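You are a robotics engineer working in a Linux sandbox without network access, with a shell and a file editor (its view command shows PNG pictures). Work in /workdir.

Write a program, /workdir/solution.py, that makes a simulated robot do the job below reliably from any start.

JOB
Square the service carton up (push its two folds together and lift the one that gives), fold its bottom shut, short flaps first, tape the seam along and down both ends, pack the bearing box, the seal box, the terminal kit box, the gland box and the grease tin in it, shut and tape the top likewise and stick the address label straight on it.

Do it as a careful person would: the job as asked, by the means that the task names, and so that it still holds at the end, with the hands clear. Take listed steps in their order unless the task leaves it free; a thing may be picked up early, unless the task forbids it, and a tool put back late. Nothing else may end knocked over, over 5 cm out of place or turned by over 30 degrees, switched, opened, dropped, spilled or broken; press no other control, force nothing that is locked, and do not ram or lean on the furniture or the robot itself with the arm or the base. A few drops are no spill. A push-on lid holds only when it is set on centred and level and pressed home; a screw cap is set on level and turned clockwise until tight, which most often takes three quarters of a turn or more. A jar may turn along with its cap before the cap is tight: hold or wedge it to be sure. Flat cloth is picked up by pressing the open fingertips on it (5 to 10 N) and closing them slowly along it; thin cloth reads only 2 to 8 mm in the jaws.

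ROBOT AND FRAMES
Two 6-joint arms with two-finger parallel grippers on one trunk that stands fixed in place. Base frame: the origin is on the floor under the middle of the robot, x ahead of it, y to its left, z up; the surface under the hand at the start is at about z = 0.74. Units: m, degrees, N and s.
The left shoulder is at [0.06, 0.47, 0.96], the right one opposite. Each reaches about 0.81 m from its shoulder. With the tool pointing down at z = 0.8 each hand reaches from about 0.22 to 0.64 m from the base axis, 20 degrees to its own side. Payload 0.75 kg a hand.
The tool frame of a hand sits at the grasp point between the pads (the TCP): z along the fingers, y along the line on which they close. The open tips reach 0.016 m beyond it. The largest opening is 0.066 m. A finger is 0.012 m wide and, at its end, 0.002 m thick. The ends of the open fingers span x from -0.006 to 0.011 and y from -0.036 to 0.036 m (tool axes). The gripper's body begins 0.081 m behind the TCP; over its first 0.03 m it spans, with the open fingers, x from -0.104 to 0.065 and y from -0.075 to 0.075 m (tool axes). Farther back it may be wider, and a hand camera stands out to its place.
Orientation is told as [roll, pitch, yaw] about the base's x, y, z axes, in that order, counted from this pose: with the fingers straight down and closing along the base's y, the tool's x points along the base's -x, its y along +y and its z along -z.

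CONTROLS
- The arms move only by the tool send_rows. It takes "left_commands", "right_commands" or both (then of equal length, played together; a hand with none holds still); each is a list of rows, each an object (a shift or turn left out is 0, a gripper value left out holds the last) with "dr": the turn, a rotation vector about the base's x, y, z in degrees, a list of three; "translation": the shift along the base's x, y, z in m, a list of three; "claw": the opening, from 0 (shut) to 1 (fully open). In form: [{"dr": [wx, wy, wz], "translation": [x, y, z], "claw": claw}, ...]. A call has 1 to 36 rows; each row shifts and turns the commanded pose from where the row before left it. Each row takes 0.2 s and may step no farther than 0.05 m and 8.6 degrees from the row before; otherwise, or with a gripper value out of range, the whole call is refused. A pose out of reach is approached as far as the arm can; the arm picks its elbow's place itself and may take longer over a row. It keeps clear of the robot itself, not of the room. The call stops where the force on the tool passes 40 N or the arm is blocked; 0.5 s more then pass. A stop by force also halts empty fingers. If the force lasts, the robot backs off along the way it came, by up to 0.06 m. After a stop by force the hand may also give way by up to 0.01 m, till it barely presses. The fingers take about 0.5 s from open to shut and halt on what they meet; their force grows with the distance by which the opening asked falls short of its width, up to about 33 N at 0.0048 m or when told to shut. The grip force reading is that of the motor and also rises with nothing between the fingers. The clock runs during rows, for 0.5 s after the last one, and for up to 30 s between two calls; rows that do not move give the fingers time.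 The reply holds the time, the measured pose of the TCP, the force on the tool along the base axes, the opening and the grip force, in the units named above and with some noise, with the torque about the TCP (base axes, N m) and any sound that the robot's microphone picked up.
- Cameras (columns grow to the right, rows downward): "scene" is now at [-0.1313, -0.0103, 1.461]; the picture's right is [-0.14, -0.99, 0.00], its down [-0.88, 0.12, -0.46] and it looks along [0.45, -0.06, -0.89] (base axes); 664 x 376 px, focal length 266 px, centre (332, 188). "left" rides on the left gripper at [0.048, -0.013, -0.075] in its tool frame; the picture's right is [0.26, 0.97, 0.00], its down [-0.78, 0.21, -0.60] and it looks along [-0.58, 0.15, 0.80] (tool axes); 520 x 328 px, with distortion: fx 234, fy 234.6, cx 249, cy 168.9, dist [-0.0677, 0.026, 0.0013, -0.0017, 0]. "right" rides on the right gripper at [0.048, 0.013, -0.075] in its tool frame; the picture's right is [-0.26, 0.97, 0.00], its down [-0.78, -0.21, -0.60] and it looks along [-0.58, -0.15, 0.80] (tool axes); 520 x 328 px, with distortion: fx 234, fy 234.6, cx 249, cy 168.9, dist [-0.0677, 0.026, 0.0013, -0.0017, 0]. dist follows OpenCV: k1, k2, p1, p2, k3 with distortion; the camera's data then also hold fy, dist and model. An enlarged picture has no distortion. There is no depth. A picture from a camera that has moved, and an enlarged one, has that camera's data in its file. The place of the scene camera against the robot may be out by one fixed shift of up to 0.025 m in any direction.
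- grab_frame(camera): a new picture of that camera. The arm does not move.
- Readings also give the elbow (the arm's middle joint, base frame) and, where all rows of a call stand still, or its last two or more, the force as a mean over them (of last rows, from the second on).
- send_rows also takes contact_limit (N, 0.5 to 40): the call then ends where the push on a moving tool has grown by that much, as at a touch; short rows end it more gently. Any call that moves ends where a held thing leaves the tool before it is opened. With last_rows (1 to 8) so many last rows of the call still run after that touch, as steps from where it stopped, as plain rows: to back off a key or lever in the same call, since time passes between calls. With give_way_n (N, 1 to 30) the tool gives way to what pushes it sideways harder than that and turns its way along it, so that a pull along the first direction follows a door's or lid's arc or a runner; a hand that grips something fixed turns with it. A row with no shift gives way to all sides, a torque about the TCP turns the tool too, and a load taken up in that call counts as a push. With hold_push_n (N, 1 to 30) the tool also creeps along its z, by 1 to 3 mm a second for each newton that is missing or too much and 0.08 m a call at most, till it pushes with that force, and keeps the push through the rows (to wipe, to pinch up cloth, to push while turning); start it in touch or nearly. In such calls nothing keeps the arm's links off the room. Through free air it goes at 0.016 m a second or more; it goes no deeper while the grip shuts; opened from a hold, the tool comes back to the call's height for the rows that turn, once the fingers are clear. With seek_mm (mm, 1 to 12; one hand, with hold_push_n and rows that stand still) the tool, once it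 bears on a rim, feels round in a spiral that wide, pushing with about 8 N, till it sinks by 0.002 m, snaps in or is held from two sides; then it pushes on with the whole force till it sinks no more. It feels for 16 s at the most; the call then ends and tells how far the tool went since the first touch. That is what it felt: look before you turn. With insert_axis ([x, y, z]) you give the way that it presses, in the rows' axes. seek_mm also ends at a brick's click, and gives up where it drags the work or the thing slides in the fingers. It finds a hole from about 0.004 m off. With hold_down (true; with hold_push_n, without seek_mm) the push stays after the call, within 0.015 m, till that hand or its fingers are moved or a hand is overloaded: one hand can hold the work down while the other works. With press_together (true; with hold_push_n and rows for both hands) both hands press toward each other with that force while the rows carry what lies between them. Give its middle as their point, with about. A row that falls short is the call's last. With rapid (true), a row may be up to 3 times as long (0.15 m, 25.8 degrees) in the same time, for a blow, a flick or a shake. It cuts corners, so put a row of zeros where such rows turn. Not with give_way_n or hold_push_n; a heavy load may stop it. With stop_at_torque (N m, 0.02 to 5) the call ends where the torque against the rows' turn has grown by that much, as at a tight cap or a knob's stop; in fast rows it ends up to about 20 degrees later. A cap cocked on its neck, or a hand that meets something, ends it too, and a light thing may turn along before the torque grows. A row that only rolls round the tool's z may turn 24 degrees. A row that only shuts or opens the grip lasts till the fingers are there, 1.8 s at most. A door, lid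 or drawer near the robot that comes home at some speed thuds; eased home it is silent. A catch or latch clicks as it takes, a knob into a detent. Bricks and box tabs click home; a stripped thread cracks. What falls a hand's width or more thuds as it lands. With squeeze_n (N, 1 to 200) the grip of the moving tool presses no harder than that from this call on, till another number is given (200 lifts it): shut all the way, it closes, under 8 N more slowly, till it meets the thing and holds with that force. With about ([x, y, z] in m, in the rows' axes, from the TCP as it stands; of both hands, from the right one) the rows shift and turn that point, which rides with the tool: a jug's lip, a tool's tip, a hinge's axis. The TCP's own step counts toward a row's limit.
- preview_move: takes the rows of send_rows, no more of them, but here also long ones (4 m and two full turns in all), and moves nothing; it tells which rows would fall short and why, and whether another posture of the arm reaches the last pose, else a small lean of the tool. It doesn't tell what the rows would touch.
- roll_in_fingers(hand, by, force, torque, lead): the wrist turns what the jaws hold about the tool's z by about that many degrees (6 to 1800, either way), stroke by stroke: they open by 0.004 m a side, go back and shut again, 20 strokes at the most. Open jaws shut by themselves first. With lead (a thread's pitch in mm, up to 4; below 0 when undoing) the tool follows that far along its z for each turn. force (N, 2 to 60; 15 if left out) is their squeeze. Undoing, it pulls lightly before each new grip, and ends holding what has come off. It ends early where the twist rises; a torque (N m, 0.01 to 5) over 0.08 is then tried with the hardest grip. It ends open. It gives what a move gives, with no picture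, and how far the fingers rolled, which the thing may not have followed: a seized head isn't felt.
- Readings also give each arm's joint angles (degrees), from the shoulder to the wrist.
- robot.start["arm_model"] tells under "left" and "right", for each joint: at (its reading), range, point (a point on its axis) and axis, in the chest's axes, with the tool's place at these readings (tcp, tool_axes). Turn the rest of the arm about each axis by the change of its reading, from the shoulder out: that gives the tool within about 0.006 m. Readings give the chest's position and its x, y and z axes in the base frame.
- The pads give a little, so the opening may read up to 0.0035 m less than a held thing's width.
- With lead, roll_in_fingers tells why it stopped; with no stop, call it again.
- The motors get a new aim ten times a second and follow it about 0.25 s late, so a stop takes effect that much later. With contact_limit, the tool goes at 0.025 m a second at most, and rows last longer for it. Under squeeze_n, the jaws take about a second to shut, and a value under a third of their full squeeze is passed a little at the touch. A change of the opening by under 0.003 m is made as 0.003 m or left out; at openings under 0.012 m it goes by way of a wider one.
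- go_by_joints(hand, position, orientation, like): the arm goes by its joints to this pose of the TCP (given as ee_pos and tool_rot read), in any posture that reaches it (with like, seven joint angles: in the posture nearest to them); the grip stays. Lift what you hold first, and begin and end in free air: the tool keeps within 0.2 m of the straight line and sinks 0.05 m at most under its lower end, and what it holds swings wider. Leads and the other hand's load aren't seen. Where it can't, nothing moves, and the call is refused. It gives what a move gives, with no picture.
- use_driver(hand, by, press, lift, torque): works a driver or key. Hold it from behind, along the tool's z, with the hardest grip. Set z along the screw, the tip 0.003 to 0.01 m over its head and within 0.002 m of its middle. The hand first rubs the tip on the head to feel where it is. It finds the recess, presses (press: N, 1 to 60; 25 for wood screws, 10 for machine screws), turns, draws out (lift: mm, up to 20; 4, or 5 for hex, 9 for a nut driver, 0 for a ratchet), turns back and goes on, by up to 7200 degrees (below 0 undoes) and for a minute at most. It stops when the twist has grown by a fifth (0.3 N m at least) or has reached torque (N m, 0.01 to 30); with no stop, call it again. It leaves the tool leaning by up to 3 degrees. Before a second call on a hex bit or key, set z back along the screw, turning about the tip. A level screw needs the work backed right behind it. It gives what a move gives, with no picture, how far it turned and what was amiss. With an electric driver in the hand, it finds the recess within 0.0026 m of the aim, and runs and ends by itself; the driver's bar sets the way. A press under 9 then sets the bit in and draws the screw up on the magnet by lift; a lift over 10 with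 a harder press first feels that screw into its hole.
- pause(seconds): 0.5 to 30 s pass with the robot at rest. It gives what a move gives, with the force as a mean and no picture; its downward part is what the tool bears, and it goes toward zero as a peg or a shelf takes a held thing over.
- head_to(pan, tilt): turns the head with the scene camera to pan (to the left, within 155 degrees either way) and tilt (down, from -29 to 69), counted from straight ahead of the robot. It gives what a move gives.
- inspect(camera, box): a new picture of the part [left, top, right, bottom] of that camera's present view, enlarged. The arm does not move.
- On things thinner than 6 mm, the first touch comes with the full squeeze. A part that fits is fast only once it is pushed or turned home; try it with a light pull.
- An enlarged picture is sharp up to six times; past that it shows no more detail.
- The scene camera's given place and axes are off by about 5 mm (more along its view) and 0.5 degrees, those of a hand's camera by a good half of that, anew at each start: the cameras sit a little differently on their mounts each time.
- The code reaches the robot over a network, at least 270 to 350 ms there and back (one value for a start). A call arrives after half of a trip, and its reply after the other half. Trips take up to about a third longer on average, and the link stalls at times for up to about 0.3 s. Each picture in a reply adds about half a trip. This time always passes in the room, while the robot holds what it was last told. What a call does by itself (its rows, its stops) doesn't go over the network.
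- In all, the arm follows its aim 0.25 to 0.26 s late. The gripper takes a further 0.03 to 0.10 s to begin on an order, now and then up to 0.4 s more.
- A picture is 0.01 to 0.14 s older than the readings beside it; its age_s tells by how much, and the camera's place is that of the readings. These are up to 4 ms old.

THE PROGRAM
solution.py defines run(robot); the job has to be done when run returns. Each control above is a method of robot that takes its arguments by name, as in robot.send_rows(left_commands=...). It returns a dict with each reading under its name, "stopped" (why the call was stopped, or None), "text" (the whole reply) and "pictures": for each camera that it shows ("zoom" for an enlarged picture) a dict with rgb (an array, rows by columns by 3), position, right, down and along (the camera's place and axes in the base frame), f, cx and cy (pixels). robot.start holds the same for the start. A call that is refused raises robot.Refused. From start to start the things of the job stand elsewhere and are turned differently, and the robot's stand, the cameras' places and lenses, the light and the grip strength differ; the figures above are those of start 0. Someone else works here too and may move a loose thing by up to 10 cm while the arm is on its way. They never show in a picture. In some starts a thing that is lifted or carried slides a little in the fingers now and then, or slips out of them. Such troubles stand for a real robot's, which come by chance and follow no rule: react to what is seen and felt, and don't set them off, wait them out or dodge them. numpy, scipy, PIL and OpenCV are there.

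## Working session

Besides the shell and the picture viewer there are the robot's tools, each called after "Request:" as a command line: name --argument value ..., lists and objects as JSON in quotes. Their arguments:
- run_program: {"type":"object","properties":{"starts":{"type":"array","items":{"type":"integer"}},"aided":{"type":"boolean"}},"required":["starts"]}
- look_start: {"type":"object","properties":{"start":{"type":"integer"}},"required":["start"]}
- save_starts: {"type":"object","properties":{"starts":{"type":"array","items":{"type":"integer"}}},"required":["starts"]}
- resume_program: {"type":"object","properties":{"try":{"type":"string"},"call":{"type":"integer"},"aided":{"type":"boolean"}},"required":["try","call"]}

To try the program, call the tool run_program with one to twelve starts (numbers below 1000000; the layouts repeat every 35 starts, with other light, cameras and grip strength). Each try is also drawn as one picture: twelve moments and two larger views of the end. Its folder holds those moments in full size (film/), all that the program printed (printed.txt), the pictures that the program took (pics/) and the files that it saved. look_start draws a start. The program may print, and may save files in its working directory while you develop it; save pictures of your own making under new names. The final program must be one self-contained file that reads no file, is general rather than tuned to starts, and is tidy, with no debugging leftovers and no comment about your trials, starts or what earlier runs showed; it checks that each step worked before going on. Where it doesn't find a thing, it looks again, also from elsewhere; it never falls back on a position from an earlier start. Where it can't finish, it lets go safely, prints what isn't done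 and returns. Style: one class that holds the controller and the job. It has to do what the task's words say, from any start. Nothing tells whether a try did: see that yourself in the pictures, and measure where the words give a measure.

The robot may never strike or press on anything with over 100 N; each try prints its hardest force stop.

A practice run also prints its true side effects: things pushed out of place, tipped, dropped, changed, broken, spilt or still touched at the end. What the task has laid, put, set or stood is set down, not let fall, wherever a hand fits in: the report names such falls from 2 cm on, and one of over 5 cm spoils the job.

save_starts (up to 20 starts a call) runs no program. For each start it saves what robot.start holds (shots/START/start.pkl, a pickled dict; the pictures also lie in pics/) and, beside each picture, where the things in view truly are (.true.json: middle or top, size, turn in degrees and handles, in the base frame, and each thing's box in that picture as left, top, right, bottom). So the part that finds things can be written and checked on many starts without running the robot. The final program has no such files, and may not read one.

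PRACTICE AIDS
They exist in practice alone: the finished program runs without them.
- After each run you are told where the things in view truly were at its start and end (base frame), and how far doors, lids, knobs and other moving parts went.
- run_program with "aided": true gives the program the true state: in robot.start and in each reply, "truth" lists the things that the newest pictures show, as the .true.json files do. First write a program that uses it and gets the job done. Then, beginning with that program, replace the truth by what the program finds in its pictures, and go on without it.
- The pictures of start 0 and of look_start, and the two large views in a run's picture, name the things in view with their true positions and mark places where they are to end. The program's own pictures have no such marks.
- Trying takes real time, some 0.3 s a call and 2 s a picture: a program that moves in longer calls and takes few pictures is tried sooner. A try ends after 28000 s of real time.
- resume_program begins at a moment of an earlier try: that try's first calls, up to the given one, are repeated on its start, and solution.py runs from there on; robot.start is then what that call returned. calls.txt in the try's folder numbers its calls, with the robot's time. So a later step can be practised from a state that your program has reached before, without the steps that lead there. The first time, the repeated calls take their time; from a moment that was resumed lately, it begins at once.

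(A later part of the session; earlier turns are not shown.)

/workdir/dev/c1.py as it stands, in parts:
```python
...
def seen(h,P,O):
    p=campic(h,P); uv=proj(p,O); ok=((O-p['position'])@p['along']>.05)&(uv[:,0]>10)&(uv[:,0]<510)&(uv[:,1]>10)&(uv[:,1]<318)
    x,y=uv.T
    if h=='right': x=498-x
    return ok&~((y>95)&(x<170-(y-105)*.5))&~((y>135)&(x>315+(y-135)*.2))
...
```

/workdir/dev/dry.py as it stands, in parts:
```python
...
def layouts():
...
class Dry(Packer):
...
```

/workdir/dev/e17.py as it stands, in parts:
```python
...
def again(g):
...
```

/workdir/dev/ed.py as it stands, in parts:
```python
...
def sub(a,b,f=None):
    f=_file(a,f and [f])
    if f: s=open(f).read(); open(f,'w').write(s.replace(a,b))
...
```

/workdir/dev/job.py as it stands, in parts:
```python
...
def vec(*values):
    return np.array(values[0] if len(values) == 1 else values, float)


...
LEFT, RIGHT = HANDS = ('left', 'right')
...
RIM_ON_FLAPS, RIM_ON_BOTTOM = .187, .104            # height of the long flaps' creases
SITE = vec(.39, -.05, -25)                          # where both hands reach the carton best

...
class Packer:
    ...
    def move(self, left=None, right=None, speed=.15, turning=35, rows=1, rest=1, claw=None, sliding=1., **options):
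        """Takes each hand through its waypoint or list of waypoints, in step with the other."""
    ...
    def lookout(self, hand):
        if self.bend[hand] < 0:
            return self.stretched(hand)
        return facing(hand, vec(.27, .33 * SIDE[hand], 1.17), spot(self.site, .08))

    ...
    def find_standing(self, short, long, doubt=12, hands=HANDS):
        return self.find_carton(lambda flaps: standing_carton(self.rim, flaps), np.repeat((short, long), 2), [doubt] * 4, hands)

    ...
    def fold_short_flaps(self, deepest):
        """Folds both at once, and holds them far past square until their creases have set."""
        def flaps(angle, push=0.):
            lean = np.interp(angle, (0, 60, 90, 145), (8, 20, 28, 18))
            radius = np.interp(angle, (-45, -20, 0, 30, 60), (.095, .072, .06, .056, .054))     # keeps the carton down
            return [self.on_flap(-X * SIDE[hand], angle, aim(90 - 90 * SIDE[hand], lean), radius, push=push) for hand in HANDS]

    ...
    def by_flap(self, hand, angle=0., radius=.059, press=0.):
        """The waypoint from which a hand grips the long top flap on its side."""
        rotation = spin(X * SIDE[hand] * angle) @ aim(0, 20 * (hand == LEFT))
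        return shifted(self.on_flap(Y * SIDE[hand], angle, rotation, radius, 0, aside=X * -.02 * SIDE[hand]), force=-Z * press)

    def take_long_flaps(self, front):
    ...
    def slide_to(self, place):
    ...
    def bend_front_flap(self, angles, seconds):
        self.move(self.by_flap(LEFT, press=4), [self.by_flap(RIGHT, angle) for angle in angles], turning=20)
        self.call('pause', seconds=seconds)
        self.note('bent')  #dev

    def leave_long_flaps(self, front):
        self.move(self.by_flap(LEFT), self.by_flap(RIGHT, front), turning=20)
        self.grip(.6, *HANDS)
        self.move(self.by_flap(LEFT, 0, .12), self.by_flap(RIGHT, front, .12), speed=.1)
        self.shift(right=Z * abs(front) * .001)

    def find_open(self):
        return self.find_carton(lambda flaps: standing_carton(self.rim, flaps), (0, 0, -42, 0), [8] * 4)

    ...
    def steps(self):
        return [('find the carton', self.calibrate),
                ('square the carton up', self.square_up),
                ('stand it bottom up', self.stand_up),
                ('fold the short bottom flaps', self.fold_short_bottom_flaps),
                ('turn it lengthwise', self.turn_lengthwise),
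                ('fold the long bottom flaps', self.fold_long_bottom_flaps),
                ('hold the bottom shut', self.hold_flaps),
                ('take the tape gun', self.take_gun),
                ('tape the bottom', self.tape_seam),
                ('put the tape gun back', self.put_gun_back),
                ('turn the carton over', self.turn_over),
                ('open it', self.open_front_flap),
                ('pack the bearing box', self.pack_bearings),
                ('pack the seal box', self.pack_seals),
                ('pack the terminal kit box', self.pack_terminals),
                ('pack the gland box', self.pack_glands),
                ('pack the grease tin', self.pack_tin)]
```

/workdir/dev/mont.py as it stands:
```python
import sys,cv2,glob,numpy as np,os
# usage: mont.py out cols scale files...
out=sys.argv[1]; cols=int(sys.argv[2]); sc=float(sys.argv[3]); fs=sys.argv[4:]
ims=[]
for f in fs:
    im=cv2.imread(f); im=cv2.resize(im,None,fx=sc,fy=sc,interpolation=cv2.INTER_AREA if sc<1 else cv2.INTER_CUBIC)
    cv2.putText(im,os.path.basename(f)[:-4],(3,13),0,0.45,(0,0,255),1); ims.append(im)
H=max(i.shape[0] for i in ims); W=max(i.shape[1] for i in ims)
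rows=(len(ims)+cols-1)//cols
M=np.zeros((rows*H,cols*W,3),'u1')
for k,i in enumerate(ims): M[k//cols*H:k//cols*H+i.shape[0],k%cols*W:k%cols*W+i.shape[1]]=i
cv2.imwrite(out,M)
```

```bash
cd /workdir; cat src/50_pack.py
```

```text
    # ---- Turning over and packing ----

    def turn_over(self):
        """Pinches the carton between one fingertip of each hand, turns it straight and rolls it over in two goes."""
        def pinching(place, height, roll, gap=0., push=13.):
            turn = rz(place[2])
            return [at(spot(place, height) + turn @ Y * SIDE[hand] * (.089 + gap),
                       turn @ spin(Y * roll) @ aim(-90 * SIDE[hand], 52, -90 * SIDE[hand]),
                       turn @ Y * -SIDE[hand] * push * (gap == 0), vec(0, -SIDE[hand] * OPENING / 2, .016)) for hand in HANDS]

        def both(*stages, **options):
            self.move(*map(list, zip(*(pinching(*stage) for stage in stages))), **options)

        def carry(start, before, end, after, first, last):
            top = max(before, after) + .01 + (last - first) * .0006
            self.travel(*pinching(start, .23, first, .03), claw=1)
            both((start, before, first, .02), speed=.1)
            self.settle(*HANDS)
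            both((start, before, first, 0, 0), (start, before, first), rows=4, speed=.04)
            self.note('pinched', self.carton_point(LEFT, vec(0, -.033, .016)), self.carton_point(RIGHT, vec(0, .033, .016)))  #dev
            both((start, top, first), (end, top, first), speed=.06, turning=20)
            self.note('lifted')  #dev
            both(*((end, top, roll) for roll in np.linspace(first, last, 10)), turning=20)
            self.note('rolled')  #dev
            both((end, after + .012, last), speed=.06)
            both((end, after - .003, last), speed=.02)
            self.note('down')  #dev
            both((end, after, last, 0, 0), (end, after + .005, last, .02), (end, .23, last * .5, .03), rows=3, speed=.1)

        self.find_standing(90, 90, 3)
        square = SITE * (1, 1, 0)
        carry(self.carton, .123, square, .123, 0, 0)
        carry(square, .123, square + X * .027, .124, -48, 42)
        carry(square, .124, square, RIM_ON_FLAPS / 2, -48, 42)
        self.carton, self.rim = square, RIM_ON_BOTTOM
        self.find_standing(0, 0, 6)

    def by_flap(self, hand, angle=0., radius=.059, press=0.):
        """The waypoint from which a hand grips the long top flap on its side."""
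        rotation = spin(X * SIDE[hand] * angle) @ aim(0, 20 * (hand == LEFT))
        return shifted(self.on_flap(Y * SIDE[hand], angle, rotation, radius, 0, aside=X * -.02 * SIDE[hand]), force=-Z * press)

    def take_long_flaps(self, front):
        self.travel(self.by_flap(LEFT, 0, .12), shifted(self.by_flap(RIGHT, front, .12), Z * abs(front) * .001), claw=.6)
        self.move(right=self.by_flap(RIGHT, front, .12))
        self.settle(*HANDS)
        self.move(self.by_flap(LEFT), self.by_flap(RIGHT, front), speed=.06)
        self.settle(*HANDS)
        self.grip(0, *HANDS)
        self.note('gripped', self.opening(LEFT), self.opening(RIGHT))  #dev

    def slide_to(self, place):
        start = self.carton
        stages = []
        for share in np.linspace(0, 1, 9)[1:]:
            self.carton = start + (place - start) * share
            stages.append([self.by_flap(hand) for hand in HANDS])
        self.move(*map(list, zip(*stages)), speed=.04, turning=15)
        self.note('slid')  #dev

    def bend_front_flap(self, angles, seconds):
        self.move(self.by_flap(LEFT, press=4), [self.by_flap(RIGHT, angle) for angle in angles], turning=20)
        self.call('pause', seconds=seconds)
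        self.note('bent')  #dev

    def leave_long_flaps(self, front):
        self.move(self.by_flap(LEFT), self.by_flap(RIGHT, front), turning=20)
        self.grip(.6, *HANDS)
        self.move(self.by_flap(LEFT, 0, .12), self.by_flap(RIGHT, front, .12), speed=.1)
        self.shift(right=Z * abs(front) * .001)

    def find_open(self):
        return self.find_carton(lambda flaps: standing_carton(self.rim, flaps), (0, 0, -42, 0), [8] * 4)

    def open_front_flap(self):
        """Slides the carton to where the left hand reaches all of it, and bends the front flap out of the hands' way."""
        self.survey(LEFT, [])
        self.survey(RIGHT, [])
        outline = block(np.linspace(-.124, .124, 9), np.linspace(-.13, .089, 8), [0])
        place = self.free_place(vec(.35, -.01, 25), outline, .025, self.obstacles.values(),
                                (np.arange(0, .05, .01), np.arange(-.05, .08, .01)))
        self.log('packing site', place)  #dev
        self.take_long_flaps(0)
        self.slide_to(place)
        self.bend_front_flap(np.arange(0, -76, -15), 10)
        self.leave_long_flaps(-45)

    def above(self, hand, waypoint):
        """Over a waypoint, high enough to clear the carton, and as much nearer to the shoulder as that takes."""
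        raised = shifted(waypoint, Z * (.97 - lowest(waypoint)))
        inward = unit((shoulder(hand) - raised[0]) * (1, 1, 0))
        return next(pose for pose in (shifted(raised, inward * step / 100) for step in range(40)) if stretch(hand, pose) < .55)

    def in_the_way(self, item):
        return [obstacle for name, obstacle in self.obstacles.items() if name != item.name] + [
            (self.carton, vec(.248, .178, .187)), (moved(self.carton, y=-.12), vec(.24, .06, .165))]

    def grasp_pose(self, item, place, grasp, back=0.):
        heading = rz(place[2] + grasp.turn)
        return at(spot(place, item.size[2] - .013 - abs(grasp.roll) * .0002) + heading @ X * grasp.slide,
                  heading @ rz(grasp.skew) @ spin(X * grasp.roll) @ aim(0, grasp.lean), offset=TIP + Z * back)

    def best_grasp(self, hand, item, leans, askew):
        """The reachable grasp with most room for the hand, and that room."""
        place, obstacles, points = self.places[item.name], self.in_the_way(item), hand_points(item.size[0] + .01)
        turns = range(90, 450, 15 if item is TIN else 90 if item is BEARINGS else 180)
        options = [(-1, 0, None)]
        for grasp in map(Grasp._make, product(turns, leans, *[(-20, 0, 20) if askew else [0]] * 2, (-.012, 0, .012) if askew else [0])):
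            poses = [self.grasp_pose(item, place, grasp, back) for back in (0, .045)]
            way = poses + [self.above(hand, poses[1])]
            if all(self.reachable(hand, pose) for pose in way) and np.ptp([self.joints(hand, pose) for pose in way], 0).max() < 80:
                cloud = np.concatenate([pose[0] + points @ pose[1].T for pose in poses])
                room = min(clearance(cloud, obstacles), cloud[:, 2].min() - BENCH, .01)
                strain = (abs(grasp.lean - leans[0]) / 2 + abs(grasp.skew) + 2 * abs(grasp.roll) + abs(grasp.slide) * 1000
                          + abs(self.joints(hand, poses[0])[5]) / 30)
                options.append((room - strain / 10000, room, grasp))
        return max(options)[1:]

    def pick_up(self, hand, item, grasp):
        """Gives the height at which the hand has lifted the item."""
        place, width = self.places[item.name], item.size[0]
        hover = self.grasp_pose(item, place, grasp, .045)
        self.travel(**{hand: self.above(hand, hover)}, claw=1)
        self.move(**{hand: hover}, rest=3)
        place, match = self.locate_print(self.look(hand), item, place)
        self.log('over', item.name, grasp, place, match, self.thing(item.name))  #dev
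        if match < .7:
            raise Trouble(f'the {item.name} is not where it was')
        self.working_point[hand] = TIP
        self.move(**{hand: self.grasp_pose(item, place, grasp, .024)}, speed=.06,
                  claw=1 if grasp.skew or grasp.roll else min(1, (width + .012) / OPENING))
        self.settle(hand)
        self.move(**{hand: self.grasp_pose(item, place, grasp)}, speed=.04)
        self.settle(hand, rounds=1)
        self.grip(0, hand)
        self.note('gripped', self.opening(hand), at=spot(place), radius=.1)  #dev
        if abs(self.opening(hand) - width + .001) > .005:
            raise Trouble(f'the {item.name} is not in the fingers')
        point, rotation = self.grasp_pose(item, place, grasp._replace(skew=0))[:2]
        self.in_hand = (spot(place, item.size[2]) - point) @ rotation, rotation.T @ rz(place[2])
        self.load[hand] = 1, ZERO
        self.shift(**{hand: Z * .05}, speed=.06)
        self.move(**{hand: self.above(hand, self.goal[hand])})

    def measure_held(self, hand, item):
        """Sees how the item sits in the fingers."""
        view, (point, rotation), (origin, axes) = self.look(hand), self.pose(hand), self.in_hand

        def held(values):
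            return values[:3] + spin(values[3:]) @ origin, spin(values[3:]) @ axes

        values, match = fit_print(view, item, lambda values: (point + rotation @ held(values)[0], rotation @ held(values)[1]),
                                  vec(.004, .002, .003, 4, 6, 3))
        self.log('held', values, match, self.opening(hand), self.thing(item.name))  #dev
        if match > .7:
            self.in_hand = held(values)
        elif self.opening(hand) < item.size[0] - .01:
            raise Trouble(f'the {item.name} has slipped out of the fingers')

    def set_down(self, hand, item, route):
        """Lowers the item along the route until it is borne, and lets go of it."""
        self.move(**{hand: route}, speed=.08)
        self.settle(hand)
        self.shift(**{hand: -Z * .012}, speed=.04)
        self.load[hand] = 0, ZERO
        self.feel(hand, step=.003, lag=.003)
        self.grip(min(1, (item.size[0] + .01) / OPENING), hand)
        self.note('set', at=self.goal[hand][0], radius=.12)  #dev

    def bring_nearer(self, hand, item):
        """Moves an item that the hand cannot take as it has to go into the carton to a better place."""
        room, grasp = self.best_grasp(hand, item, (20, 10, 0, 30, 40, 50), True)
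        if grasp is None:
            raise Trouble(f'the {item.name} is out of reach')
        place = self.free_place(vec(.44, .28 * SIDE[hand], 0), drum(0, 0, .04, [0]), .04, self.in_the_way(item),
                                (np.arange(self.site[0] - .49, .07, .02), np.arange(-.16, .21, .02)))
        self.pick_up(hand, item, grasp)
        rotation = rz(bearing(spot(place) - shoulder(hand))) @ spin(X * grasp.roll / 2) @ aim(0, grasp.lean)
        over = at(spot(place, item.size[2] + .025), rotation, offset=self.in_hand[0])
        self.travel(**{hand: self.above(hand, over)})
        self.set_down(hand, item, [over])
        self.move(**{hand: [shifted(self.goal[hand], Z * .04), self.above(hand, over)]})

    def pack(self, hand, item, u, w, heading, lean):
        """Puts an item on the carton's floor, with the fingers set so that the hand fits in, and gives the way out."""
        def over(height, more_lean=0.):
            return self.on_carton(vec(u, w, FLOOR + item.size[2] + height), aim(heading, lean + more_lean), offset=self.in_hand[0])

        for _ in range(3):
            self.survey(hand, [item])
            room, grasp = self.best_grasp(hand, item, lean + vec(0, -5, 5, -10, 10), False)
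            self.log('room', room, grasp)  #dev
            if grasp and room > .003:
                break
            self.bring_nearer(hand, item)
        else:
            raise Trouble(f'there is no room to take the {item.name}')
        self.find_open()
        self.pick_up(hand, item, grasp)
        top = self.above(hand, over(.1, 8))
        self.travel(**{hand: top}, rest=3)
        self.measure_held(hand, item)
        self.set_down(hand, item, [over(.15, 5), over(.1), over(.022)])
        self.packed.append(item.name)
        del self.obstacles[item.name]
        return [over(.1), over(.15, 5), top]

    def pack_bearings(self):
        """They go to the back, to leave room in front, and the hand can only push them there."""
        def tips(w, height, lean):
            return self.on_carton(vec(.034, w, height), aim(-90, lean))

        self.pack(LEFT, BEARINGS, .034, -.022, -90, 16)
        self.shift(left=Z * .028, speed=.06)
        self.move(tips(-.066, .058, 25), claw=0, speed=.06)
        self.settle(LEFT)
        self.move([tips(-.066, .027, 25), tips(-.03, .027, 16), tips(-.002, .027, 7)], speed=.03)
        self.note('pushed', self.thing(BEARINGS.name), radius=.12)  #dev
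        self.move([tips(-.035, .04, 17), tips(-.04, .15, 22), self.above(LEFT, tips(-.04, .15, 28))], speed=.08)

    def pack_seals(self):
        """They are low enough for the short flap to pass over them, so the back of a finger pushes them to the end."""
        def tips(u, height):
            return self.on_carton(vec(u, -.04, height), aim(-90, 20))

        way_out = self.pack(LEFT, SEALS, -.028, -.04, -90, 21)
        self.shift(left=Z * .026, speed=.06)
        self.move(tips(.036, .046), claw=1, speed=.06)
        self.settle(LEFT)
        self.move([tips(.036, .02), tips(-.03, .022)], speed=.03)
        self.note('pushed', self.thing(SEALS.name), radius=.12)  #dev
        self.move([tips(-.02, .04)] + way_out, speed=.08)

    def pack_terminals(self):
        self.move(self.pack(LEFT, TERMINALS, -.029, -.04, -90, 21), speed=.08)

    def pack_glands(self):
        self.move(self.pack(LEFT, GLANDS, .034, -.044, -90, 22), speed=.08)

    def pack_tin(self):
        self.move(right=self.pack(RIGHT, TIN, -.03, .04, 110, 36), speed=.08)
```

```bash
cd /workdir; cat dev/wrap.py dev/go.py dev/last.sh dev/dry.py dev/ed.py dev/build.sh
```

```text
import sys; sys.path.insert(0,'/workdir/dev')
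import harness, pickle, os, time, traceback
np.set_printoptions(precision=3,suppress=True,linewidth=250)
def fmt(a):
    if isinstance(a,dict): return ' '.join(f'{k}:{fmt(v)}' for k,v in a.items())
    if isinstance(a,(np.ndarray,list,tuple)): return '['+' '.join(fmt(x) for x in np.ravel(a))+']'
    if isinstance(a,(float,np.floating)): return f'{a*1e3:.0f}m' if 0<abs(a)<1.3 and a!=1 else f'{a:.1f}'.replace('.0','')
    return str(a)
class Dev(Packer):
    out=None; truth={}; pictures=True; folder='.'
    def log(s,*a):
        if Dev.out and s.robot.n>=s.robot._quiet: print(f'[{s.robot.n}]',*map(fmt,a),file=Dev.out,flush=True)
    def call(s,control,**kw):
        r=Packer.call(s,control,**kw)
        for t in r.get('truth') or []: Dev.truth[t['name'].replace('service carton','c').strip()]=t
        if r.get('heard'): s.log('heard',r['heard'])
        if r['stopped'] or 'out of reach' in r['text']: s.log('STOP',r['stopped'],[l for l in r['text'].split('\n') if 'reach' in l or 'clear' in l][:2])
        return r
    def state(s):
        o=[]; T=Dev.truth
        if 'c' in T:
            c=T['c']; up=c['tilt']>45 and 'c inside' in T
            o.append(fmt(vec(*(T['c inside']['top'] if up else c['centre']),(T['c inside'] if up else c)['yaw'],c['tilt'])))
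        return ' '.join(o+sorted(''.join(w[0] for w in n.split()[1:3])+f"={t['now']:.0f}" for n,t in T.items() if n.startswith('c ') and 'now' in t and n not in('c back wall','c left wall') and abs(t['now'])>1))
    def note(s,*a,picture=True,at=None,radius=.22):
        if picture and Dev.pictures: s.zoom(spot(s.carton,.1) if at is None else at,radius)
        s.log(*a,'| lag',*[' '.join('%.0f'%x for x in s.lag(h)*1e3)+';' for h in HANDS],*(['|',s.state()] if picture else []))
    def thing(s,name):
        t=Dev.truth.get(name) or Dev.truth.get('red '+name); return t and vec(*t['centre'],t['yaw'],t['tilt'])
    def drawn(s,name,views,shape,*a):
        s.log(name,*a,'|',s.state() if name=='carton' else s.thing(name))
        if not Dev.out or s.robot.n<s.robot._quiet: return
        ims=[]
        for v in views:
            im=np.nan_to_num(v['rgb'])[:,:,::-1].astype('u1').copy(); px=project(v,np.concatenate(shape))
            for rim in silhouette(px,shape,im.shape[:2])[1]: cv2.polylines(im,[(px[rim]*16).astype('i4')],True,(255,0,255),1,cv2.LINE_AA,4)
            ims.append(cv2.resize(im,(int(im.shape[1]*328/im.shape[0]),328)))
        cv2.imwrite(f"{Dev.folder}/fit_{s.robot.n:04d}_{name.split()[0]}.png",np.hstack(ims))
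def drive(robot,replay=None,first=0,upto=0,last=99,quiet=None):
    "first: step to begin with, from the checkpoint of the try 'replay'; calls up to 'upto' are replayed"
    R=harness.Rec(robot,replay,upto); R._quiet=upto if quiet is None else quiet; s=Dev(R)
    if replay:
        d=harness.rundir(replay); ck=pickle.load(open(d+'/check.pkl','rb')); n,state,Dev.truth=pickle.loads(ck[first]); s.__dict__.update(state); R.n=n
        ck={k:v for k,v in ck.items() if k<=first}
        for e in R._log[1:n+1]: R._w(e)
    else: ck={}
    drive.R=R; drive.s=s; steps=s.steps()
    s.bend={h:int(s.bend[h]) for h in HANDS}
    for i,(name,step) in list(enumerate(steps))+[(len(steps),('end',None))]:
        if i<first: continue
        ck[i]=pickle.dumps((R.n,{k:v for k,v in s.__dict__.items() if k!='robot'},Dev.truth))
        if robot: pickle.dump(ck,open('check.pkl','wb'))
        if i>last or not step: break
        s.log('STEP',i,name,'t',s.reading['t'])
        try: step()
        except Trouble as e:
            s.log('TROUBLE',e,traceback.format_exc().split('\n')[3:12:2] if 0 else [f.lineno for f in traceback.extract_tb(e.__traceback__)]); print('TROUBLE',name,e)
            if robot: s.snap('scene')
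            return
    s.log('END t',s.reading['t'])
def rollernote(s,*a,picture=True):
    "roller in carton axes: by the program, by the truth"
    turn=rz(s.carton[2]); p,R=s.pose(RIGHT); o,A=s.gun_in_hand; G=R@A; mine=(p+R@(o+A@ROLLER)-spot(s.carton,s.rim))@turn
    keep=s.reading['right_moment']
    if picture: s.zoom(p+R@(o+A@vec(-.08,.02,.029)),.14)
    s.reading['right_moment']=keep
    t=Dev.truth.get('red tape gun'); g=turn.T@G; out=['mine',mine,'p%.0f'%np.degrees(np.arctan2(-g[2,0],g[0,0]))]
    if picture and t:
        C=vec(t['centre']); d=vec(t['handles'][0])-C; c=Dev.truth.get('c inside') or {'top':s.carton,'yaw':s.carton[2]}; e=d@turn; pitch=np.degrees(np.arctan2(e[2],-e[0]))+10.3
        gy=np.cross(G[:,2],-unit(d)); gy=unit(gy*.984-unit(d)*.178); r=(C-1.51*d-.0767*gy-vec(*c['top'][:2],BENCH+s.rim))@rz(s.carton[2]+wrap(c['yaw']-s.carton[2],180))
        out+=['true',r,'p%.0f'%pitch,vec(*c['top'][:2],c['yaw'])]
    s.log(*a,*out,'lag',s.lag(RIGHT)@turn,'F%.0f'%np.linalg.norm(s.reading['right_ft_force']),'op%.1f'%(s.opening(RIGHT)*1e3))
Dev.roller=rollernote
"""go.py [try first_step [max_call]] [-l last_step] [-x extra.py]: writes solution.py; with a try, finds the call to resume from."""
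import sys,os,subprocess
sys.path.insert(0,'/workdir/dev'); import harness
a=sys.argv[1:]; opt=lambda k,d:(a.pop(a.index(k)+1),a.remove(k))[0] if k in a else d
last=int(opt('-l',99)); extra=opt('-x',None); show=opt('-s',None)
subprocess.run('/workdir/dev/build.sh'); src=open('/workdir/dev/job.py').read()+open('/workdir/dev/wrap.py').read()+(open(extra).read() if extra else '')
rep=None; first=upto=0
if a:
    rep=os.path.basename(harness.rundir(a[0])); first=int(a[1]); g={'__name__':'x'}; exec(compile(src,'solution','exec'),g)
    if show: g['Dev'].out=sys.stdout; g['Dev'].folder='/workdir/dev/fits'; os.makedirs('/workdir/dev/fits',exist_ok=True)
    try: g['drive'](None,rep,first,int(a[2]) if len(a)>2 else 10**9,last,quiet=int(show or 0)); upto=g['drive'].R.n
    except harness.Mismatch as m: upto=m.args[0]; print(m.args)
    except AttributeError as e:
        if 'NoneType' not in str(e): raise
        upto=int(a[2])
    print('resume',rep,upto)
else: compile(src,'solution','exec')
if not show: open('/workdir/solution.py','w').write(src+f"\n\ndef run(robot):\n    Dev.out=open('dbg.txt','w'); drive(robot,{rep!r},{first},{upto},{last})\n")
#!/bin/bash
# last.sh [npics] [cols] [scale] [lines] [try]: the newest try's log, and a montage of its last pictures
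d=$(ls -d /workdir/runs/${5}*/ | sort -V | tail -1); echo $d
tail -n ${4:-40} $d/dbg.txt | cut -c1-260
[ "${1:-6}" != 0 ] && python3 /workdir/dev/mont.py /workdir/dev/v.png ${2:-3} ${3:-0.8} $(ls $d/pics/*.png | sort -V | tail -${1:-6})
true
"""Kinematic dry run: every step on a robot that follows exactly, over all known layouts; reports reach and joint margins."""
import sys,glob,json,subprocess; sys.path.insert(0,'/workdir/dev'); subprocess.run('/workdir/dev/build.sh')
from job import *
np.set_printoptions(precision=3,suppress=True,linewidth=250)
import pickle
def layouts():
    out={}
    for s in range(25):
        T={}
        for f in glob.glob(f'/workdir/shots/{s}/pics/*.true.json'):
            j=json.load(open(f))
            for t in (j if isinstance(j,list) else j.get('things',j.get('truth'))): T[t['name']]=t
        if 'service carton' not in T and 'service carton inside' in T:
            t=T['service carton inside']; T['service carton']=dict(centre=vec(t['top'])+rz(t['yaw'])@Y*.045,yaw=t['yaw'])
        out[s]=T
    return out
class Dry(Packer):
    def __init__(s,T):
        class R: start={h+k:v for h in HANDS for k,v in(('_ee_pos',[.3,.3*SIDE[h],1.05]),('_tool_rot',[0,0,0]))}
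        Packer.__init__(s,R); s.T=T; s.seen={}; s.step=''; s.pushed=dict.fromkeys(HANDS,ZERO); s.jaws=dict.fromkeys(HANDS,.066)
    def log(s,*a,**k):
        if a[0] in('packing site','site') or a[0]=='room' and (not a[2] or a[1]<.004): print(' ',s.n,s.step,*a)
    def note(s,*a,**k): pass
    drawn=roller=note
    def measure_gun(s,*a): pass
    def roller_push(s,w): return 2
    def reach_over(s,hand,thing,wp):
        p=s.where(thing); s.travel(**{hand:wp(p)}); return p
    def where(s,thing):
        if thing is GUN:
            r=np.random.default_rng(s.n); yaw=r.uniform(-18,28); g=vec(r.uniform(.38,.53),r.uniform(-.52,-.36)); return vec(*(g-(rz(yaw)@GUN_GRIP)[:2]),yaw)
        t=s.T[thing.name]; return vec(*t['centre'][:2],t['yaw'])
    def call(s,*a,**k): return {}
    def pose(s,h): return s.goal[h][:2]
    def opening(s,h): return s.item.size[0] if s.step.startswith('pack') else .004
    def lead(s,h,w,way):
        q=s.joints(h,w); m=np.minimum(q-JOINT_LOW,JOINT_HIGH-q); m[4]=min(m[4],abs(q[4])); r=s.seen.setdefault((s.step,h),[0,999,0,0]); r[0]=max(r[0],stretch(h,w))
        if np.isnan(q).any(): raise Trouble(f'{h} out of reach {w[0]} {stretch(h,w):.3f}')
        if m.min()<r[1]: r[1:3]=m.min(),(m.argmin()+1)*np.sign(q[m.argmin()]-60)
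        r[3]=max(r[3],(w[0]+HULL@w[1].T)[:,0].max()); return w[:2]
    def survey(s,hand,wanted):
        s.park(hand)
        for it in ([TIN] if hand==RIGHT else BOXES+[LABEL]):
            if it.name in s.packed: continue
            p=s.places.setdefault(it.name,s.where(it)); s.obstacles[it.name]=(moved(p,y=.026),FEEDER) if it is LABEL else (p,it.size)
        if 'parcel tape roll' in s.T and s.T['parcel tape roll']['centre'][1]>0: s.obstacles['roll']=s.where(SPARE_ROLL._replace(name='parcel tape roll')),vec(.1,.1,.048)
    def look(s,c): return None
    def locate_print(s,v,it,p): s.item=it; return p,1
    def measure_held(s,*a): pass
    def thing(s,n): return None
    def set_down(s,hand,item,route):
        Packer.set_down(s,hand,item,route); p,R=s.goal[hand][:2]; o,A=s.in_hand; s.places[item.name]=vec(*(p+R@o)[:2],bearing((R@A)[:,0]))
    def send(s,ticks,claws,options):
        for h,st in ticks[-1].items(): s.goal[h],s.last_way[h],s.command[h]=st
    def settle(s,*a,**k): pass
    def feel(s,*a,**k): pass
    def find_carton(s,shape,guess,doubt,hands=HANDS): s.park(*hands); return vec(guess)
    def find_flat(s): t=s.T['service carton']; return vec(*t['centre'][:2],t['yaw'])
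    def snap(s,*a): return None
    def zoom_box(s,*a): return None
    def fit_errors(s,p,v): return p,[1]
    def lag(s,h): return rz(s.carton[2])@X*-.007 if s.step.startswith('square') else ZERO
if __name__=='__main__':
    import importlib,os
    if os.path.exists('/workdir/dev/dry_more.py'): exec(open('/workdir/dev/dry_more.py').read())
    worst={}; only=[int(x) for x in sys.argv[2:]]; first=int(sys.argv[1]) if len(sys.argv)>1 else 0
    for n,T in layouts().items():
        if 'service carton' not in T or (only and n not in only): continue
        s=Dry(T); s.n=n
        for i,(name,step) in enumerate(s.steps()):
            s.step=name
            try: step()
            except Trouble as e:
                import traceback; print(n,name,e,[f.lineno for f in traceback.extract_tb(e.__traceback__)][1:3]); break
        names=[x[0] for x in s.steps()]
        for k,r in s.seen.items():
            if names.index(k[0])<first: continue
            w=worst.setdefault(k,[(0,),(999,),(0,)]); w[0]=max(w[0],(round(r[0],3),n)); w[1]=min(w[1],(round(r[1]),int(r[2]),n)); w[2]=max(w[2],(round(r[3],2),n))
    for k,w in worst.items(): print(f'{k[0]:32}{k[1]:6}','stretch %.3f (%d)'%w[0],'margin %d q%d (%d)'%w[1],'x %.2f (%d)'%w[2])
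"sub(a,b): replaces a unique text in src/*.py; between(a,b,new): from a up to b. Failures are reported, the rest goes on."
import glob
def _file(a,files):
    hit=[f for f in files or sorted(glob.glob('/workdir/src/*.py')) if a in open(f).read()]
    if len(hit)!=1 or open(hit[0]).read().count(a)!=1: print('FAILED',len(hit),repr(a[:90])); return None
    return hit[0]
def sub(a,b,f=None):
    f=_file(a,f and [f])
    if f: s=open(f).read(); open(f,'w').write(s.replace(a,b))
def between(a,b,new,f=None):
    f=_file(a,f and [f])
    if f: s=open(f).read(); i=s.index(a); j=s.index(b,i) if b else len(s); open(f,'w').write(s[:i]+new+s[j:])
#!/bin/bash
cat /workdir/src/*.py > /workdir/dev/job.py
```

```bash
cd /workdir; ls runs/087_start21 | head; dev/last.sh 2 2 1.0 12 087; ls start0/pics; cat dev/post.py | head -60
```

```text
calls.txt
check.pkl
dbg.txt
film
film.png
fit_0426_carton.png
fit_0464_carton.png
fit_0528_carton.png
fit_0561_carton.png
fit_0591_carton.png
/workdir/runs/087_start21/
[568] gripped 46m | lag -0 1 0; 3 2 0; | [354m -6m 748m -155 90] bb=90 fb=90 ft=-42 lb=90 rb=90 rw=88
[572] held [-2m -1m 2m -1101m -185m -540m] 835m 46m [400m -38m 970m 25 13]
[584] set | lag 1 -2 -0; 3 2 0; | [354m -6m 748m -155 90] bb=90 fb=90 ft=-42 lb=90 rb=90 rw=88
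[585] STEP 16 pack the grease tin t 1132.5
[587]   seen grease tin 967m [316m -322m 90.3] [320m -320m 758m -90 0]
[587] room 10m [240 36 0 0 0]
[591] carton [348m -8m 25.4 -1008m 3.2 -41.6 -372m] [462m 529m 676m] | [354m -6m 748m -155 90] bb=90 fb=90 ft=-42 lb=90 rb=90 rw=88
[594] over grease tin [240 36 0 0 0] [320m -321m 90.4] 974m [320m -320m 758m -90 0]
[600] gripped 50m | lag 2 2 1; -1 -1 -0; | [354m -6m 748m -155 90] bb=90 fb=90 ft=-42 lb=90 rb=90 rw=88
[604] held [-1m 0m 2m 1.9 517m -34m] 914m 50m [305m 17m 966m 75 8]
[613] set | lag 3 2 0; -1 0 -1; | [355m -6m 748m -155 90] bb=90 fb=90 ft=-42 lb=90 rb=90 rw=88
[614] END t 1189
000_left.json
000_left.png
000_right.json
000_right.png
000_scene.json
000_scene.png
"helpers for looking at a try afterwards"
import sys; sys.path.insert(0,'/workdir/dev')
exec(open('/workdir/dev/job.py').read()+open('/workdir/dev/wrap.py').read())
def state(run,step=None):
    R=harness.Rec(None,run,10**9); R._quiet=10**9; s=Dev(R); ck=pickle.load(open(harness.rundir(run)+'/check.pkl','rb'))
    n,st,Dev.truth=pickle.loads(ck[max(ck) if step is None else step]); s.__dict__.update(st); R.n=n; return s,R._log
def upto(s,L,n):
    for _,_,r in L[:n+1]:
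        if isinstance(r,dict):
            s.reading.update(r)
            for t in r.get('truth') or []: Dev.truth[t['name'].replace('service carton','c').strip()]=t
def views(s,L,a,b=10**9):
    "corrected views of the picture calls a..b, by call number"
    out={}
    class F:
        Refused=harness.OffRefused; n=0; _quiet=1
        def __getattr__(f,k): return lambda **kw: harness.unpack(cur[2])
    s.robot=F()
    for n,cur in enumerate(L):
        if n>b: break
        if isinstance(cur[2],dict): s.reading.update(cur[2])
        if n>=a and cur[0] in('grab_frame','inspect'):
            out[n]=s.corrected(s.snap(cur[1]['camera'],cur[1].get('box'))); out[n]['hands']={h:s.pose(h) for h in HANDS}; out[n]['truth']={t['name']:t for t in cur[2].get('truth') or []}
    return out
def overlay(V,shapes,out='/workdir/dev/v.png',cols=3,scale=1):
    ims=[]
    for v,shape in zip(V,shapes if isinstance(shapes[0],list) else [shapes]*len(V)):
        im=cv2.resize(np.nan_to_num(v['rgb'])[:,:,::-1].astype('u1'),None,fx=scale,fy=scale,interpolation=cv2.INTER_CUBIC); px=(project(v,np.concatenate(shape))+.5)*scale-.5
        for rim in silhouette(px,shape,im.shape[:2])[1]: cv2.polylines(im,[(px[rim]*16).astype('i4')],True,(255,0,255),1,cv2.LINE_AA,4)
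        c=np.zeros((int(376*scale),int(664*scale),3),'u1'); c[:im.shape[0],:im.shape[1]]=im[:c.shape[0],:c.shape[1]]; ims.append(c)
    ims+=[ims[0]*0]*(-len(ims)%cols); cv2.imwrite(out,np.vstack([np.hstack(ims[i:i+cols]) for i in range(0,len(ims),cols)]))
```

View /workdir/dev/v.png

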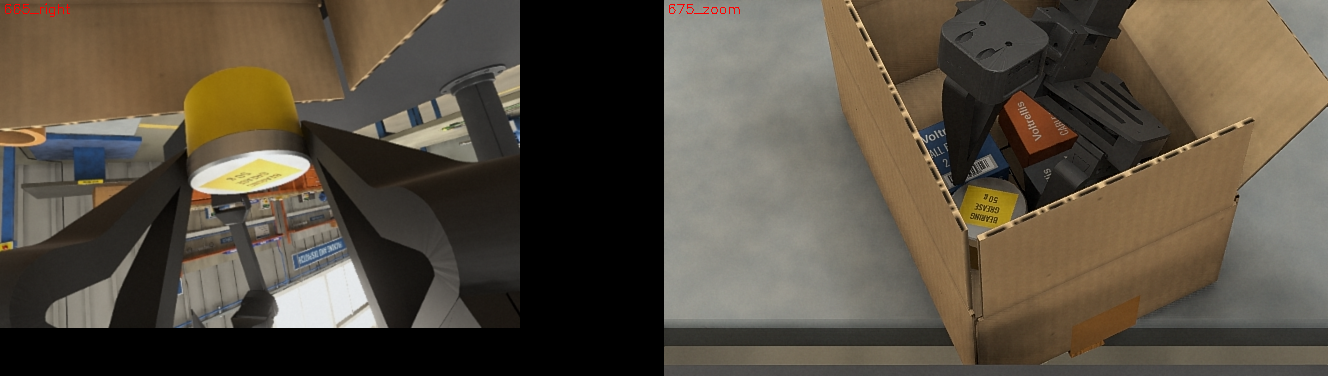

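View /workdir/start0/pics/000_scene.png

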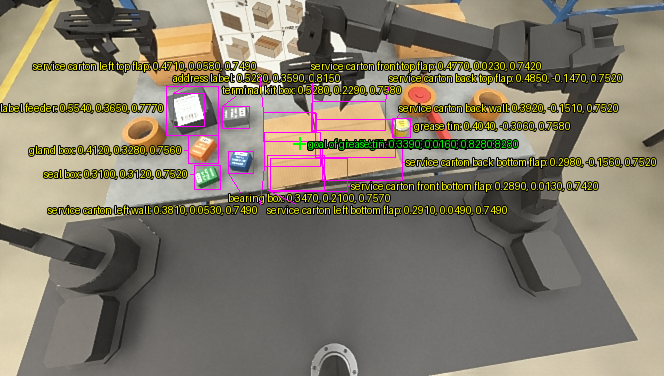

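```bash
cd /workdir; cat > src/60_close.py <<'EOF'

    # ---- Closing and labelling ----

    def close_front_flap(self):
        """Bends the front flap upright again and turns the carton to where both hands reach its short flaps."""
        self.take_long_flaps(self.find_open()[2])
        self.bend_front_flap(np.arange(-30, 31, 15), 3)
        self.move(self.by_flap(LEFT), self.by_flap(RIGHT), turning=20)
        self.site = TOP_SITE
        self.slide_to(self.site)
        self.leave_long_flaps(0)
        self.find_standing(0, 0, 6)

    def fold_short_top_flaps(self):
        self.fold_short_flaps(146)
        self.find_standing(90, 0, 5)
EOF
cat > /tmp/e.py <<'EOF'
from ed import *
sub("SITE = vec(.39, -.05, -25) ","TOP_SITE = vec(.37, -.03, -45)\nSITE = vec(.39, -.05, -25) ")
sub("""                ('pack the grease tin', self.pack_tin)]""","""                ('pack the grease tin', self.pack_tin),
                ('bend the front flap up again', self.close_front_flap),
                ('fold the short top flaps', self.fold_short_top_flaps),
                ('fold the long top flaps', self.fold_long_bottom_flaps),
                ('hold the top shut', self.hold_flaps),
                ('take the tape gun again', self.take_gun),
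                ('tape the top', self.tape_seam),
                ('put the tape gun back again', self.put_gun_back)]""")
EOF
PYTHONPATH=dev python3 /tmp/e.py
cat > dev/t_top.py <<'EOF'
import sys; sys.path.insert(0,'/workdir/dev')
import dry, job
from dry import *
T=layouts()[21]
for site in [(x,y,a) for a in (-35,-45,-55) for x in (.35,.39,.42) for y in (-.06,0,.04)]:
    job.TOP_SITE=vec(site); s=Dry(T); s.n=21; s.rim=RIM_ON_BOTTOM; s.carton=vec(.35,-.01,25); s.step='x'
    for h in HANDS: s.goal[h]=s.lookout(h)
    out=[]
    for name,step in s.steps()[17:]:
        s.step=name
        try: step()
        except Trouble as e: out.append('FAIL '+name); break
    for k,r in s.seen.items():
        if r[0]>.54 or r[1]<12: out.append('%s/%s %.3f m%d q%d;'%(k[0].split()[0]+k[0].split()[2][:3],k[1][0],r[0],r[1],r[2]))
    print(site,*out)
EOF
python3 dev/t_top.py
```

```text
(0.35, -0.06, -35) bendfro/r 0.601 m10 q-2; foldsho/r 0.592 m23 q5; foldlon/l 0.555 m17 q-2; foldlon/r 0.441 m-2 q-6; holdtop/r 0.441 m8 q-5; taketap/r 0.477 m6 q-4; tapetop/l 0.552 m14 q-5; puttap/r 0.477 m6 q-4;
(0.35, 0, -35) FAIL fold the short top flaps bendfro/r 0.601 m10 q-2;
(0.35, 0.04, -35) FAIL fold the short top flaps bendfro/r 0.601 m10 q-2;
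(0.39, -0.06, -35) FAIL fold the short top flaps bendfro/l 0.546 m36 q-2; bendfro/r 0.601 m10 q-2;
(0.39, 0, -35) FAIL fold the short top flaps bendfro/r 0.601 m10 q-2;
(0.39, 0.04, -35) FAIL fold the short top flaps bendfro/r 0.601 m10 q-2;
(0.42, -0.06, -35) FAIL fold the short top flaps bendfro/l 0.564 m32 q-2; bendfro/r 0.601 m10 q-2;
(0.42, 0, -35) FAIL fold the short top flaps bendfro/r 0.601 m10 q-2;
(0.42, 0.04, -35) FAIL fold the short top flaps bendfro/r 0.601 m10 q-2;
(0.35, -0.06, -45) FAIL fold the long top flaps bendfro/r 0.601 m10 q-2; foldsho/r 0.558 m29 q-2;
(0.35, 0, -45) bendfro/r 0.601 m10 q-2; foldsho/r 0.587 m22 q-2; foldlon/l 0.582 m12 q-2; holdtop/r 0.436 m6 q-5; taketap/r 0.477 m6 q-4; tapetop/r 0.561 m9 q2; tapetop/l 0.551 m12 q-5; puttap/r 0.477 m6 q-4;
(0.35, 0.04, -45) FAIL fold the short top flaps bendfro/r 0.601 m10 q-2;
(0.39, -0.06, -45) FAIL fold the long top flaps bendfro/l 0.557 m34 q-2; bendfro/r 0.601 m10 q-2; foldsho/r 0.590 m23 q-2;
(0.39, 0, -45) FAIL fold the short top flaps bendfro/r 0.601 m10 q-2;
(0.39, 0.04, -45) FAIL fold the short top flaps bendfro/r 0.601 m10 q-2;
(0.42, -0.06, -45) FAIL fold the short top flaps bendfro/l 0.575 m29 q-2; bendfro/r 0.601 m10 q-2;
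(0.42, 0, -45) FAIL fold the short top flaps bendfro/r 0.601 m10 q-2;
(0.42, 0.04, -45) FAIL fold the short top flaps bendfro/r 0.601 m10 q-2;
(0.35, -0.06, -55) FAIL fold the long top flaps bendfro/l 0.548 m36 q-2; bendfro/r 0.601 m10 q-2;
(0.35, 0, -55) FAIL fold the long top flaps bendfro/r 0.601 m10 q-2; foldsho/r 0.552 m27 q-2;
(0.35, 0.04, -55) FAIL fold the long top flaps bendfro/r 0.601 m10 q-2; foldsho/r 0.574 m22 q-2;
(0.39, -0.06, -55) FAIL fold the long top flaps bendfro/l 0.571 m30 q-2; bendfro/r 0.601 m10 q-2; foldsho/r 0.555 m28 q-2;
(0.39, 0, -55) FAIL fold the long top flaps bendfro/r 0.601 m10 q-2; foldsho/r 0.583 m21 q-2;
(0.39, 0.04, -55) FAIL fold the long top flaps bendfro/r 0.601 m10 q-2; foldsho/r 0.603 m15 q-2;
(0.42, -0.06, -55) FAIL fold the long top flaps bendfro/l 0.590 m24 q-2; bendfro/r 0.601 m10 q-2; foldsho/r 0.580 m24 q-2;
(0.42, 0, -55) FAIL fold the short top flaps bendfro/l 0.551 m35 q-2; bendfro/r 0.601 m10 q-2;
(0.42, 0.04, -55) FAIL fold the short top flaps bendfro/r 0.601 m10 q-2;
```

```bash
cd /workdir; cat > src/60_close.py <<'EOF'

    # ---- Closing and labelling ----

    def close_front_flap(self):
        """Turns the carton to where both hands reach its short flaps, and bends the front flap upright again."""
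        self.take_long_flaps(self.find_open()[2])
        self.bend_front_flap((-30, -15, 0), 1)
        self.slide_to(self.site + TOP_SITE)
        self.bend_front_flap((10, 20), 2)
        self.leave_long_flaps(0)
        self.find_standing(0, 0, 6)

    def fold_short_top_flaps(self):
        self.fold_short_flaps(146)
        self.find_standing(90, 0, 5)

    def turn_back(self):
        self.take_long_flaps(0)
        self.slide_to(self.site)
        self.leave_long_flaps(0)
        self.find_standing(90, 0, 5)
EOF
cat > /tmp/e.py <<'EOF'
from ed import *
sub("TOP_SITE = vec(.37, -.03, -45)","TOP_SITE = vec(-.025, .015, -45)")
sub("""                ('fold the long top flaps',""","""                ('turn the carton back', self.turn_back),
                ('fold the long top flaps',""")
sub("""for site in [(x,y,a) for a in (-35,-45,-55) for x in (.35,.39,.42) for y in (-.06,0,.04)]:""","""for site in [(x,y,a) for a in (-35,-45,-55) for x in (-.04,0,) for y in (-.03,.01,.05)]:""",f='/workdir/dev/t_top.py')
EOF
PYTHONPATH=dev python3 /tmp/e.py; python3 dev/t_top.py
```

```text
(-0.04, -0.03, -35) bendfro/l 0.570 m31 q-2; bendfro/r 0.544 m34 q-2; turncar/l 0.570 m31 q-2; taketap/r 0.477 m6 q-4; puttap/r 0.477 m6 q-4;
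(-0.04, 0.01, -35) bendfro/l 0.541 m38 q-2; bendfro/r 0.544 m30 q5; turncar/l 0.541 m38 q-2; taketap/r 0.477 m6 q-4; puttap/r 0.477 m6 q-4;
(-0.04, 0.05, -35) bendfro/r 0.567 m24 q5; taketap/r 0.477 m6 q-4; puttap/r 0.477 m6 q-4;
(0, -0.03, -35) bendfro/l 0.593 m23 q-2; bendfro/r 0.544 m30 q5; turncar/l 0.593 m23 q-2; taketap/r 0.477 m6 q-4; puttap/r 0.477 m6 q-4;
(0, 0.01, -35) bendfro/l 0.565 m32 q-2; bendfro/r 0.560 m25 q5; foldsho/r 0.546 m29 q-2; turncar/l 0.565 m32 q-2; taketap/r 0.477 m6 q-4; puttap/r 0.477 m6 q-4;
(0, 0.05, -35) bendfro/r 0.590 m16 q5; foldsho/r 0.565 m24 q-2; taketap/r 0.477 m6 q-4; puttap/r 0.477 m6 q-4;
(-0.04, -0.03, -45) bendfro/l 0.587 m26 q-2; bendfro/r 0.544 m34 q-2; turncar/l 0.587 m26 q-2; taketap/r 0.477 m6 q-4; puttap/r 0.477 m6 q-4;
(-0.04, 0.01, -45) bendfro/l 0.558 m33 q-2; bendfro/r 0.544 m32 q5; turncar/l 0.558 m33 q-2; taketap/r 0.477 m6 q-4; puttap/r 0.477 m6 q-4;
(-0.04, 0.05, -45) bendfro/r 0.564 m26 q5; taketap/r 0.477 m6 q-4; puttap/r 0.477 m6 q-4;
(0, -0.03, -45) FAIL bend the front flap up again bendfro/l 0.606 m15 q-2; bendfro/r 0.544 m32 q5;
(0, 0.01, -45) bendfro/l 0.584 m27 q-2; bendfro/r 0.556 m27 q5; turncar/l 0.584 m27 q-2; taketap/r 0.477 m6 q-4; puttap/r 0.477 m6 q-4;
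(0, 0.05, -45) bendfro/l 0.558 m34 q-2; bendfro/r 0.586 m19 q-2; turncar/l 0.558 m34 q-2; taketap/r 0.477 m6 q-4; puttap/r 0.477 m6 q-4;
(-0.04, -0.03, -55) FAIL bend the front flap up again bendfro/l 0.606 m16 q-2; bendfro/r 0.544 m34 q-2;
(-0.04, 0.01, -55) bendfro/l 0.578 m28 q-2; bendfro/r 0.544 m32 q6; turncar/l 0.578 m28 q-2; taketap/r 0.477 m6 q-4; puttap/r 0.477 m6 q-4;
(-0.04, 0.05, -55) bendfro/l 0.551 m35 q-2; bendfro/r 0.561 m28 q-2; turncar/l 0.551 m35 q-2; taketap/r 0.477 m6 q-4; puttap/r 0.477 m6 q-4;
(0, -0.03, -55) FAIL bend the front flap up again bendfro/l 0.606 m14 q-2; bendfro/r 0.544 m34 q-2;
(0, 0.01, -55) bendfro/l 0.604 m16 q-2; bendfro/r 0.553 m30 q-2; turncar/l 0.604 m16 q-2; taketap/r 0.477 m6 q-4; puttap/r 0.477 m6 q-4;
(0, 0.05, -55) bendfro/l 0.578 m28 q-2; bendfro/r 0.583 m21 q-2; turncar/l 0.578 m28 q-2; turncar/r 0.547 m34 q6; taketap/r 0.477 m6 q-4; puttap/r 0.477 m6 q-4;
```

```bash
cd /workdir; sed -i 's/TOP_SITE = vec(-.025, .015, -45)/TOP_SITE = vec(-.035, .02, -35)/' src/00_head.py; python3 dev/go.py 087 17 -l 21
```

```text
(614, 'end of log')
resume 087_start21 614
```

Request:
resume_program --try "087_start21" --call 614 --aided true

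```text
start 21: the program ran to its end; ended at 1414 s after 120 calls; force stops 0; side effects: sp carton front top is still touched; picture: runs/088_start21/film.png
truly, at the start (base frame, m): service carton middle [0.44, 0.035, 0.742], turned -90.0 degrees; bearing box middle [0.418, 0.226, 0.757], turned -71.0 degrees; service carton inside top [0.395, 0.035, 0.828], turned -90.0 degrees; seal box middle [0.474, 0.336, 0.752], turned 170.0 degrees; terminal kit box middle [0.316, 0.41, 0.758], turned 76.0 degrees; gland box middle [0.322, 0.205, 0.756], turned 61.0 degrees; grease tin middle [0.32, -0.32, 0.758], turned -90.0 degrees; address label middle [0.59, 0.28, 0.815], turned -90.0 degrees; service carton front bottom flap middle [0.346, 0.035, 0.742], turned to 0.0 degrees (shut 90.0, open 0.0); service carton left bottom flap middle [0.35, 0.07, 0.749], turned to 0.0 degrees (shut 90.0, open 0.0); service carton back bottom flap middle [0.346, -0.135, 0.752], turned to 0.0 degrees (shut 90.0, open 0.0); service carton left wall middle [0.44, 0.07, 0.749], turned to 2.0 degrees (shut 90.0, open 0.0); service carton back wall middle [0.44, -0.135, 0.752], turned to 178.0 degrees (shut 90.0, open 0.0); label feeder middle [0.616, 0.28, 0.777], turned -90.0 degrees; service carton left top flap middle [0.53, 0.07, 0.749], turned to 0.0 degrees (shut 90.0, open 0.0); service carton front top flap middle [0.534, 0.035, 0.742], turned to 0.0 degrees (shut 90.0, open 0.0)
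truly, at the end (base frame, m): service carton middle [0.361, -0.128, 0.792], turned 155.0 degrees; bearing box middle [0.435, -0.021, 0.763], turned -113.0 degrees; gland box middle [0.4, -0.102, 0.762], turned -23.0 degrees; grease tin middle [0.387, 0.004, 0.765], turned 26.0 degrees; address label middle [0.59, 0.28, 0.815], turned -90.0 degrees; service carton right top flap middle [0.324, -0.013, 0.839], turned to 90.1 degrees (shut 90.0, open 0.0); service carton front top flap middle [0.379, -0.089, 0.843], turned to 90.3 degrees (shut 90.0, open 0.0); service carton right wall middle [0.284, 0.004, 0.792], turned to 87.7 degrees (shut 90.0, open 0.0); service carton back top flap middle [0.429, 0.032, 0.886], turned to -0.8 degrees (shut 90.0, open 0.0); service carton back wall middle [0.429, 0.032, 0.792], turned to 92.3 degrees (shut 90.0, open 0.0); service carton left top flap middle [0.465, -0.083, 0.838], turned to 92.1 degrees (shut 90.0, open 0.0); service carton left bottom flap middle [0.465, -0.083, 0.745], turned to 89.7 degrees (shut 90.0, open 0.0); service carton left wall middle [0.505, -0.1, 0.792], turned to 87.7 degrees (shut 90.0, open 0.0); red tape gun middle [0.462, -0.391, 0.769], turned 11.0 degrees; label feeder middle [0.616, 0.28, 0.777], turned -90.0 degrees
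truly, parts that move: service carton front bottom flap turns from 90 (shut) to 0 (open) degrees: 0 at the start, 0 to 90 on the way, 90 at the end; service carton left bottom flap turns from 90 (shut) to 0 (open) degrees: 0 at the start, 0 to 89.7 on the way, 89.7 at the end; service carton back bottom flap turns from 90 (shut) to 0 (open) degrees: 0 at the start, 0 to 90 on the way, 90 at the end; service carton left wall turns from 90 (shut) to 0 (open) degrees: 2 at the start, 2 to 87.9 on the way, 87.7 at the end; service carton back wall turns from 90 (shut) to 0 (open) degrees: 178 at the start, 92.1 to 178 on the way, 92.3 at the end; service carton left top flap turns from 90 (shut) to 0 (open) degrees: 0 at the start, 0 to 151.5 on the way, 92.1 at the end; service carton front top flap turns from 90 (shut) to 0 (open) degrees: 0 at the start, -72.9 to 90.3 on the way, 90.3 at the end; service carton right top flap turns from 90 (shut) to 0 (open) degrees: 0 at the start, 0 to 129.8 on the way, 90.1 at the end
```

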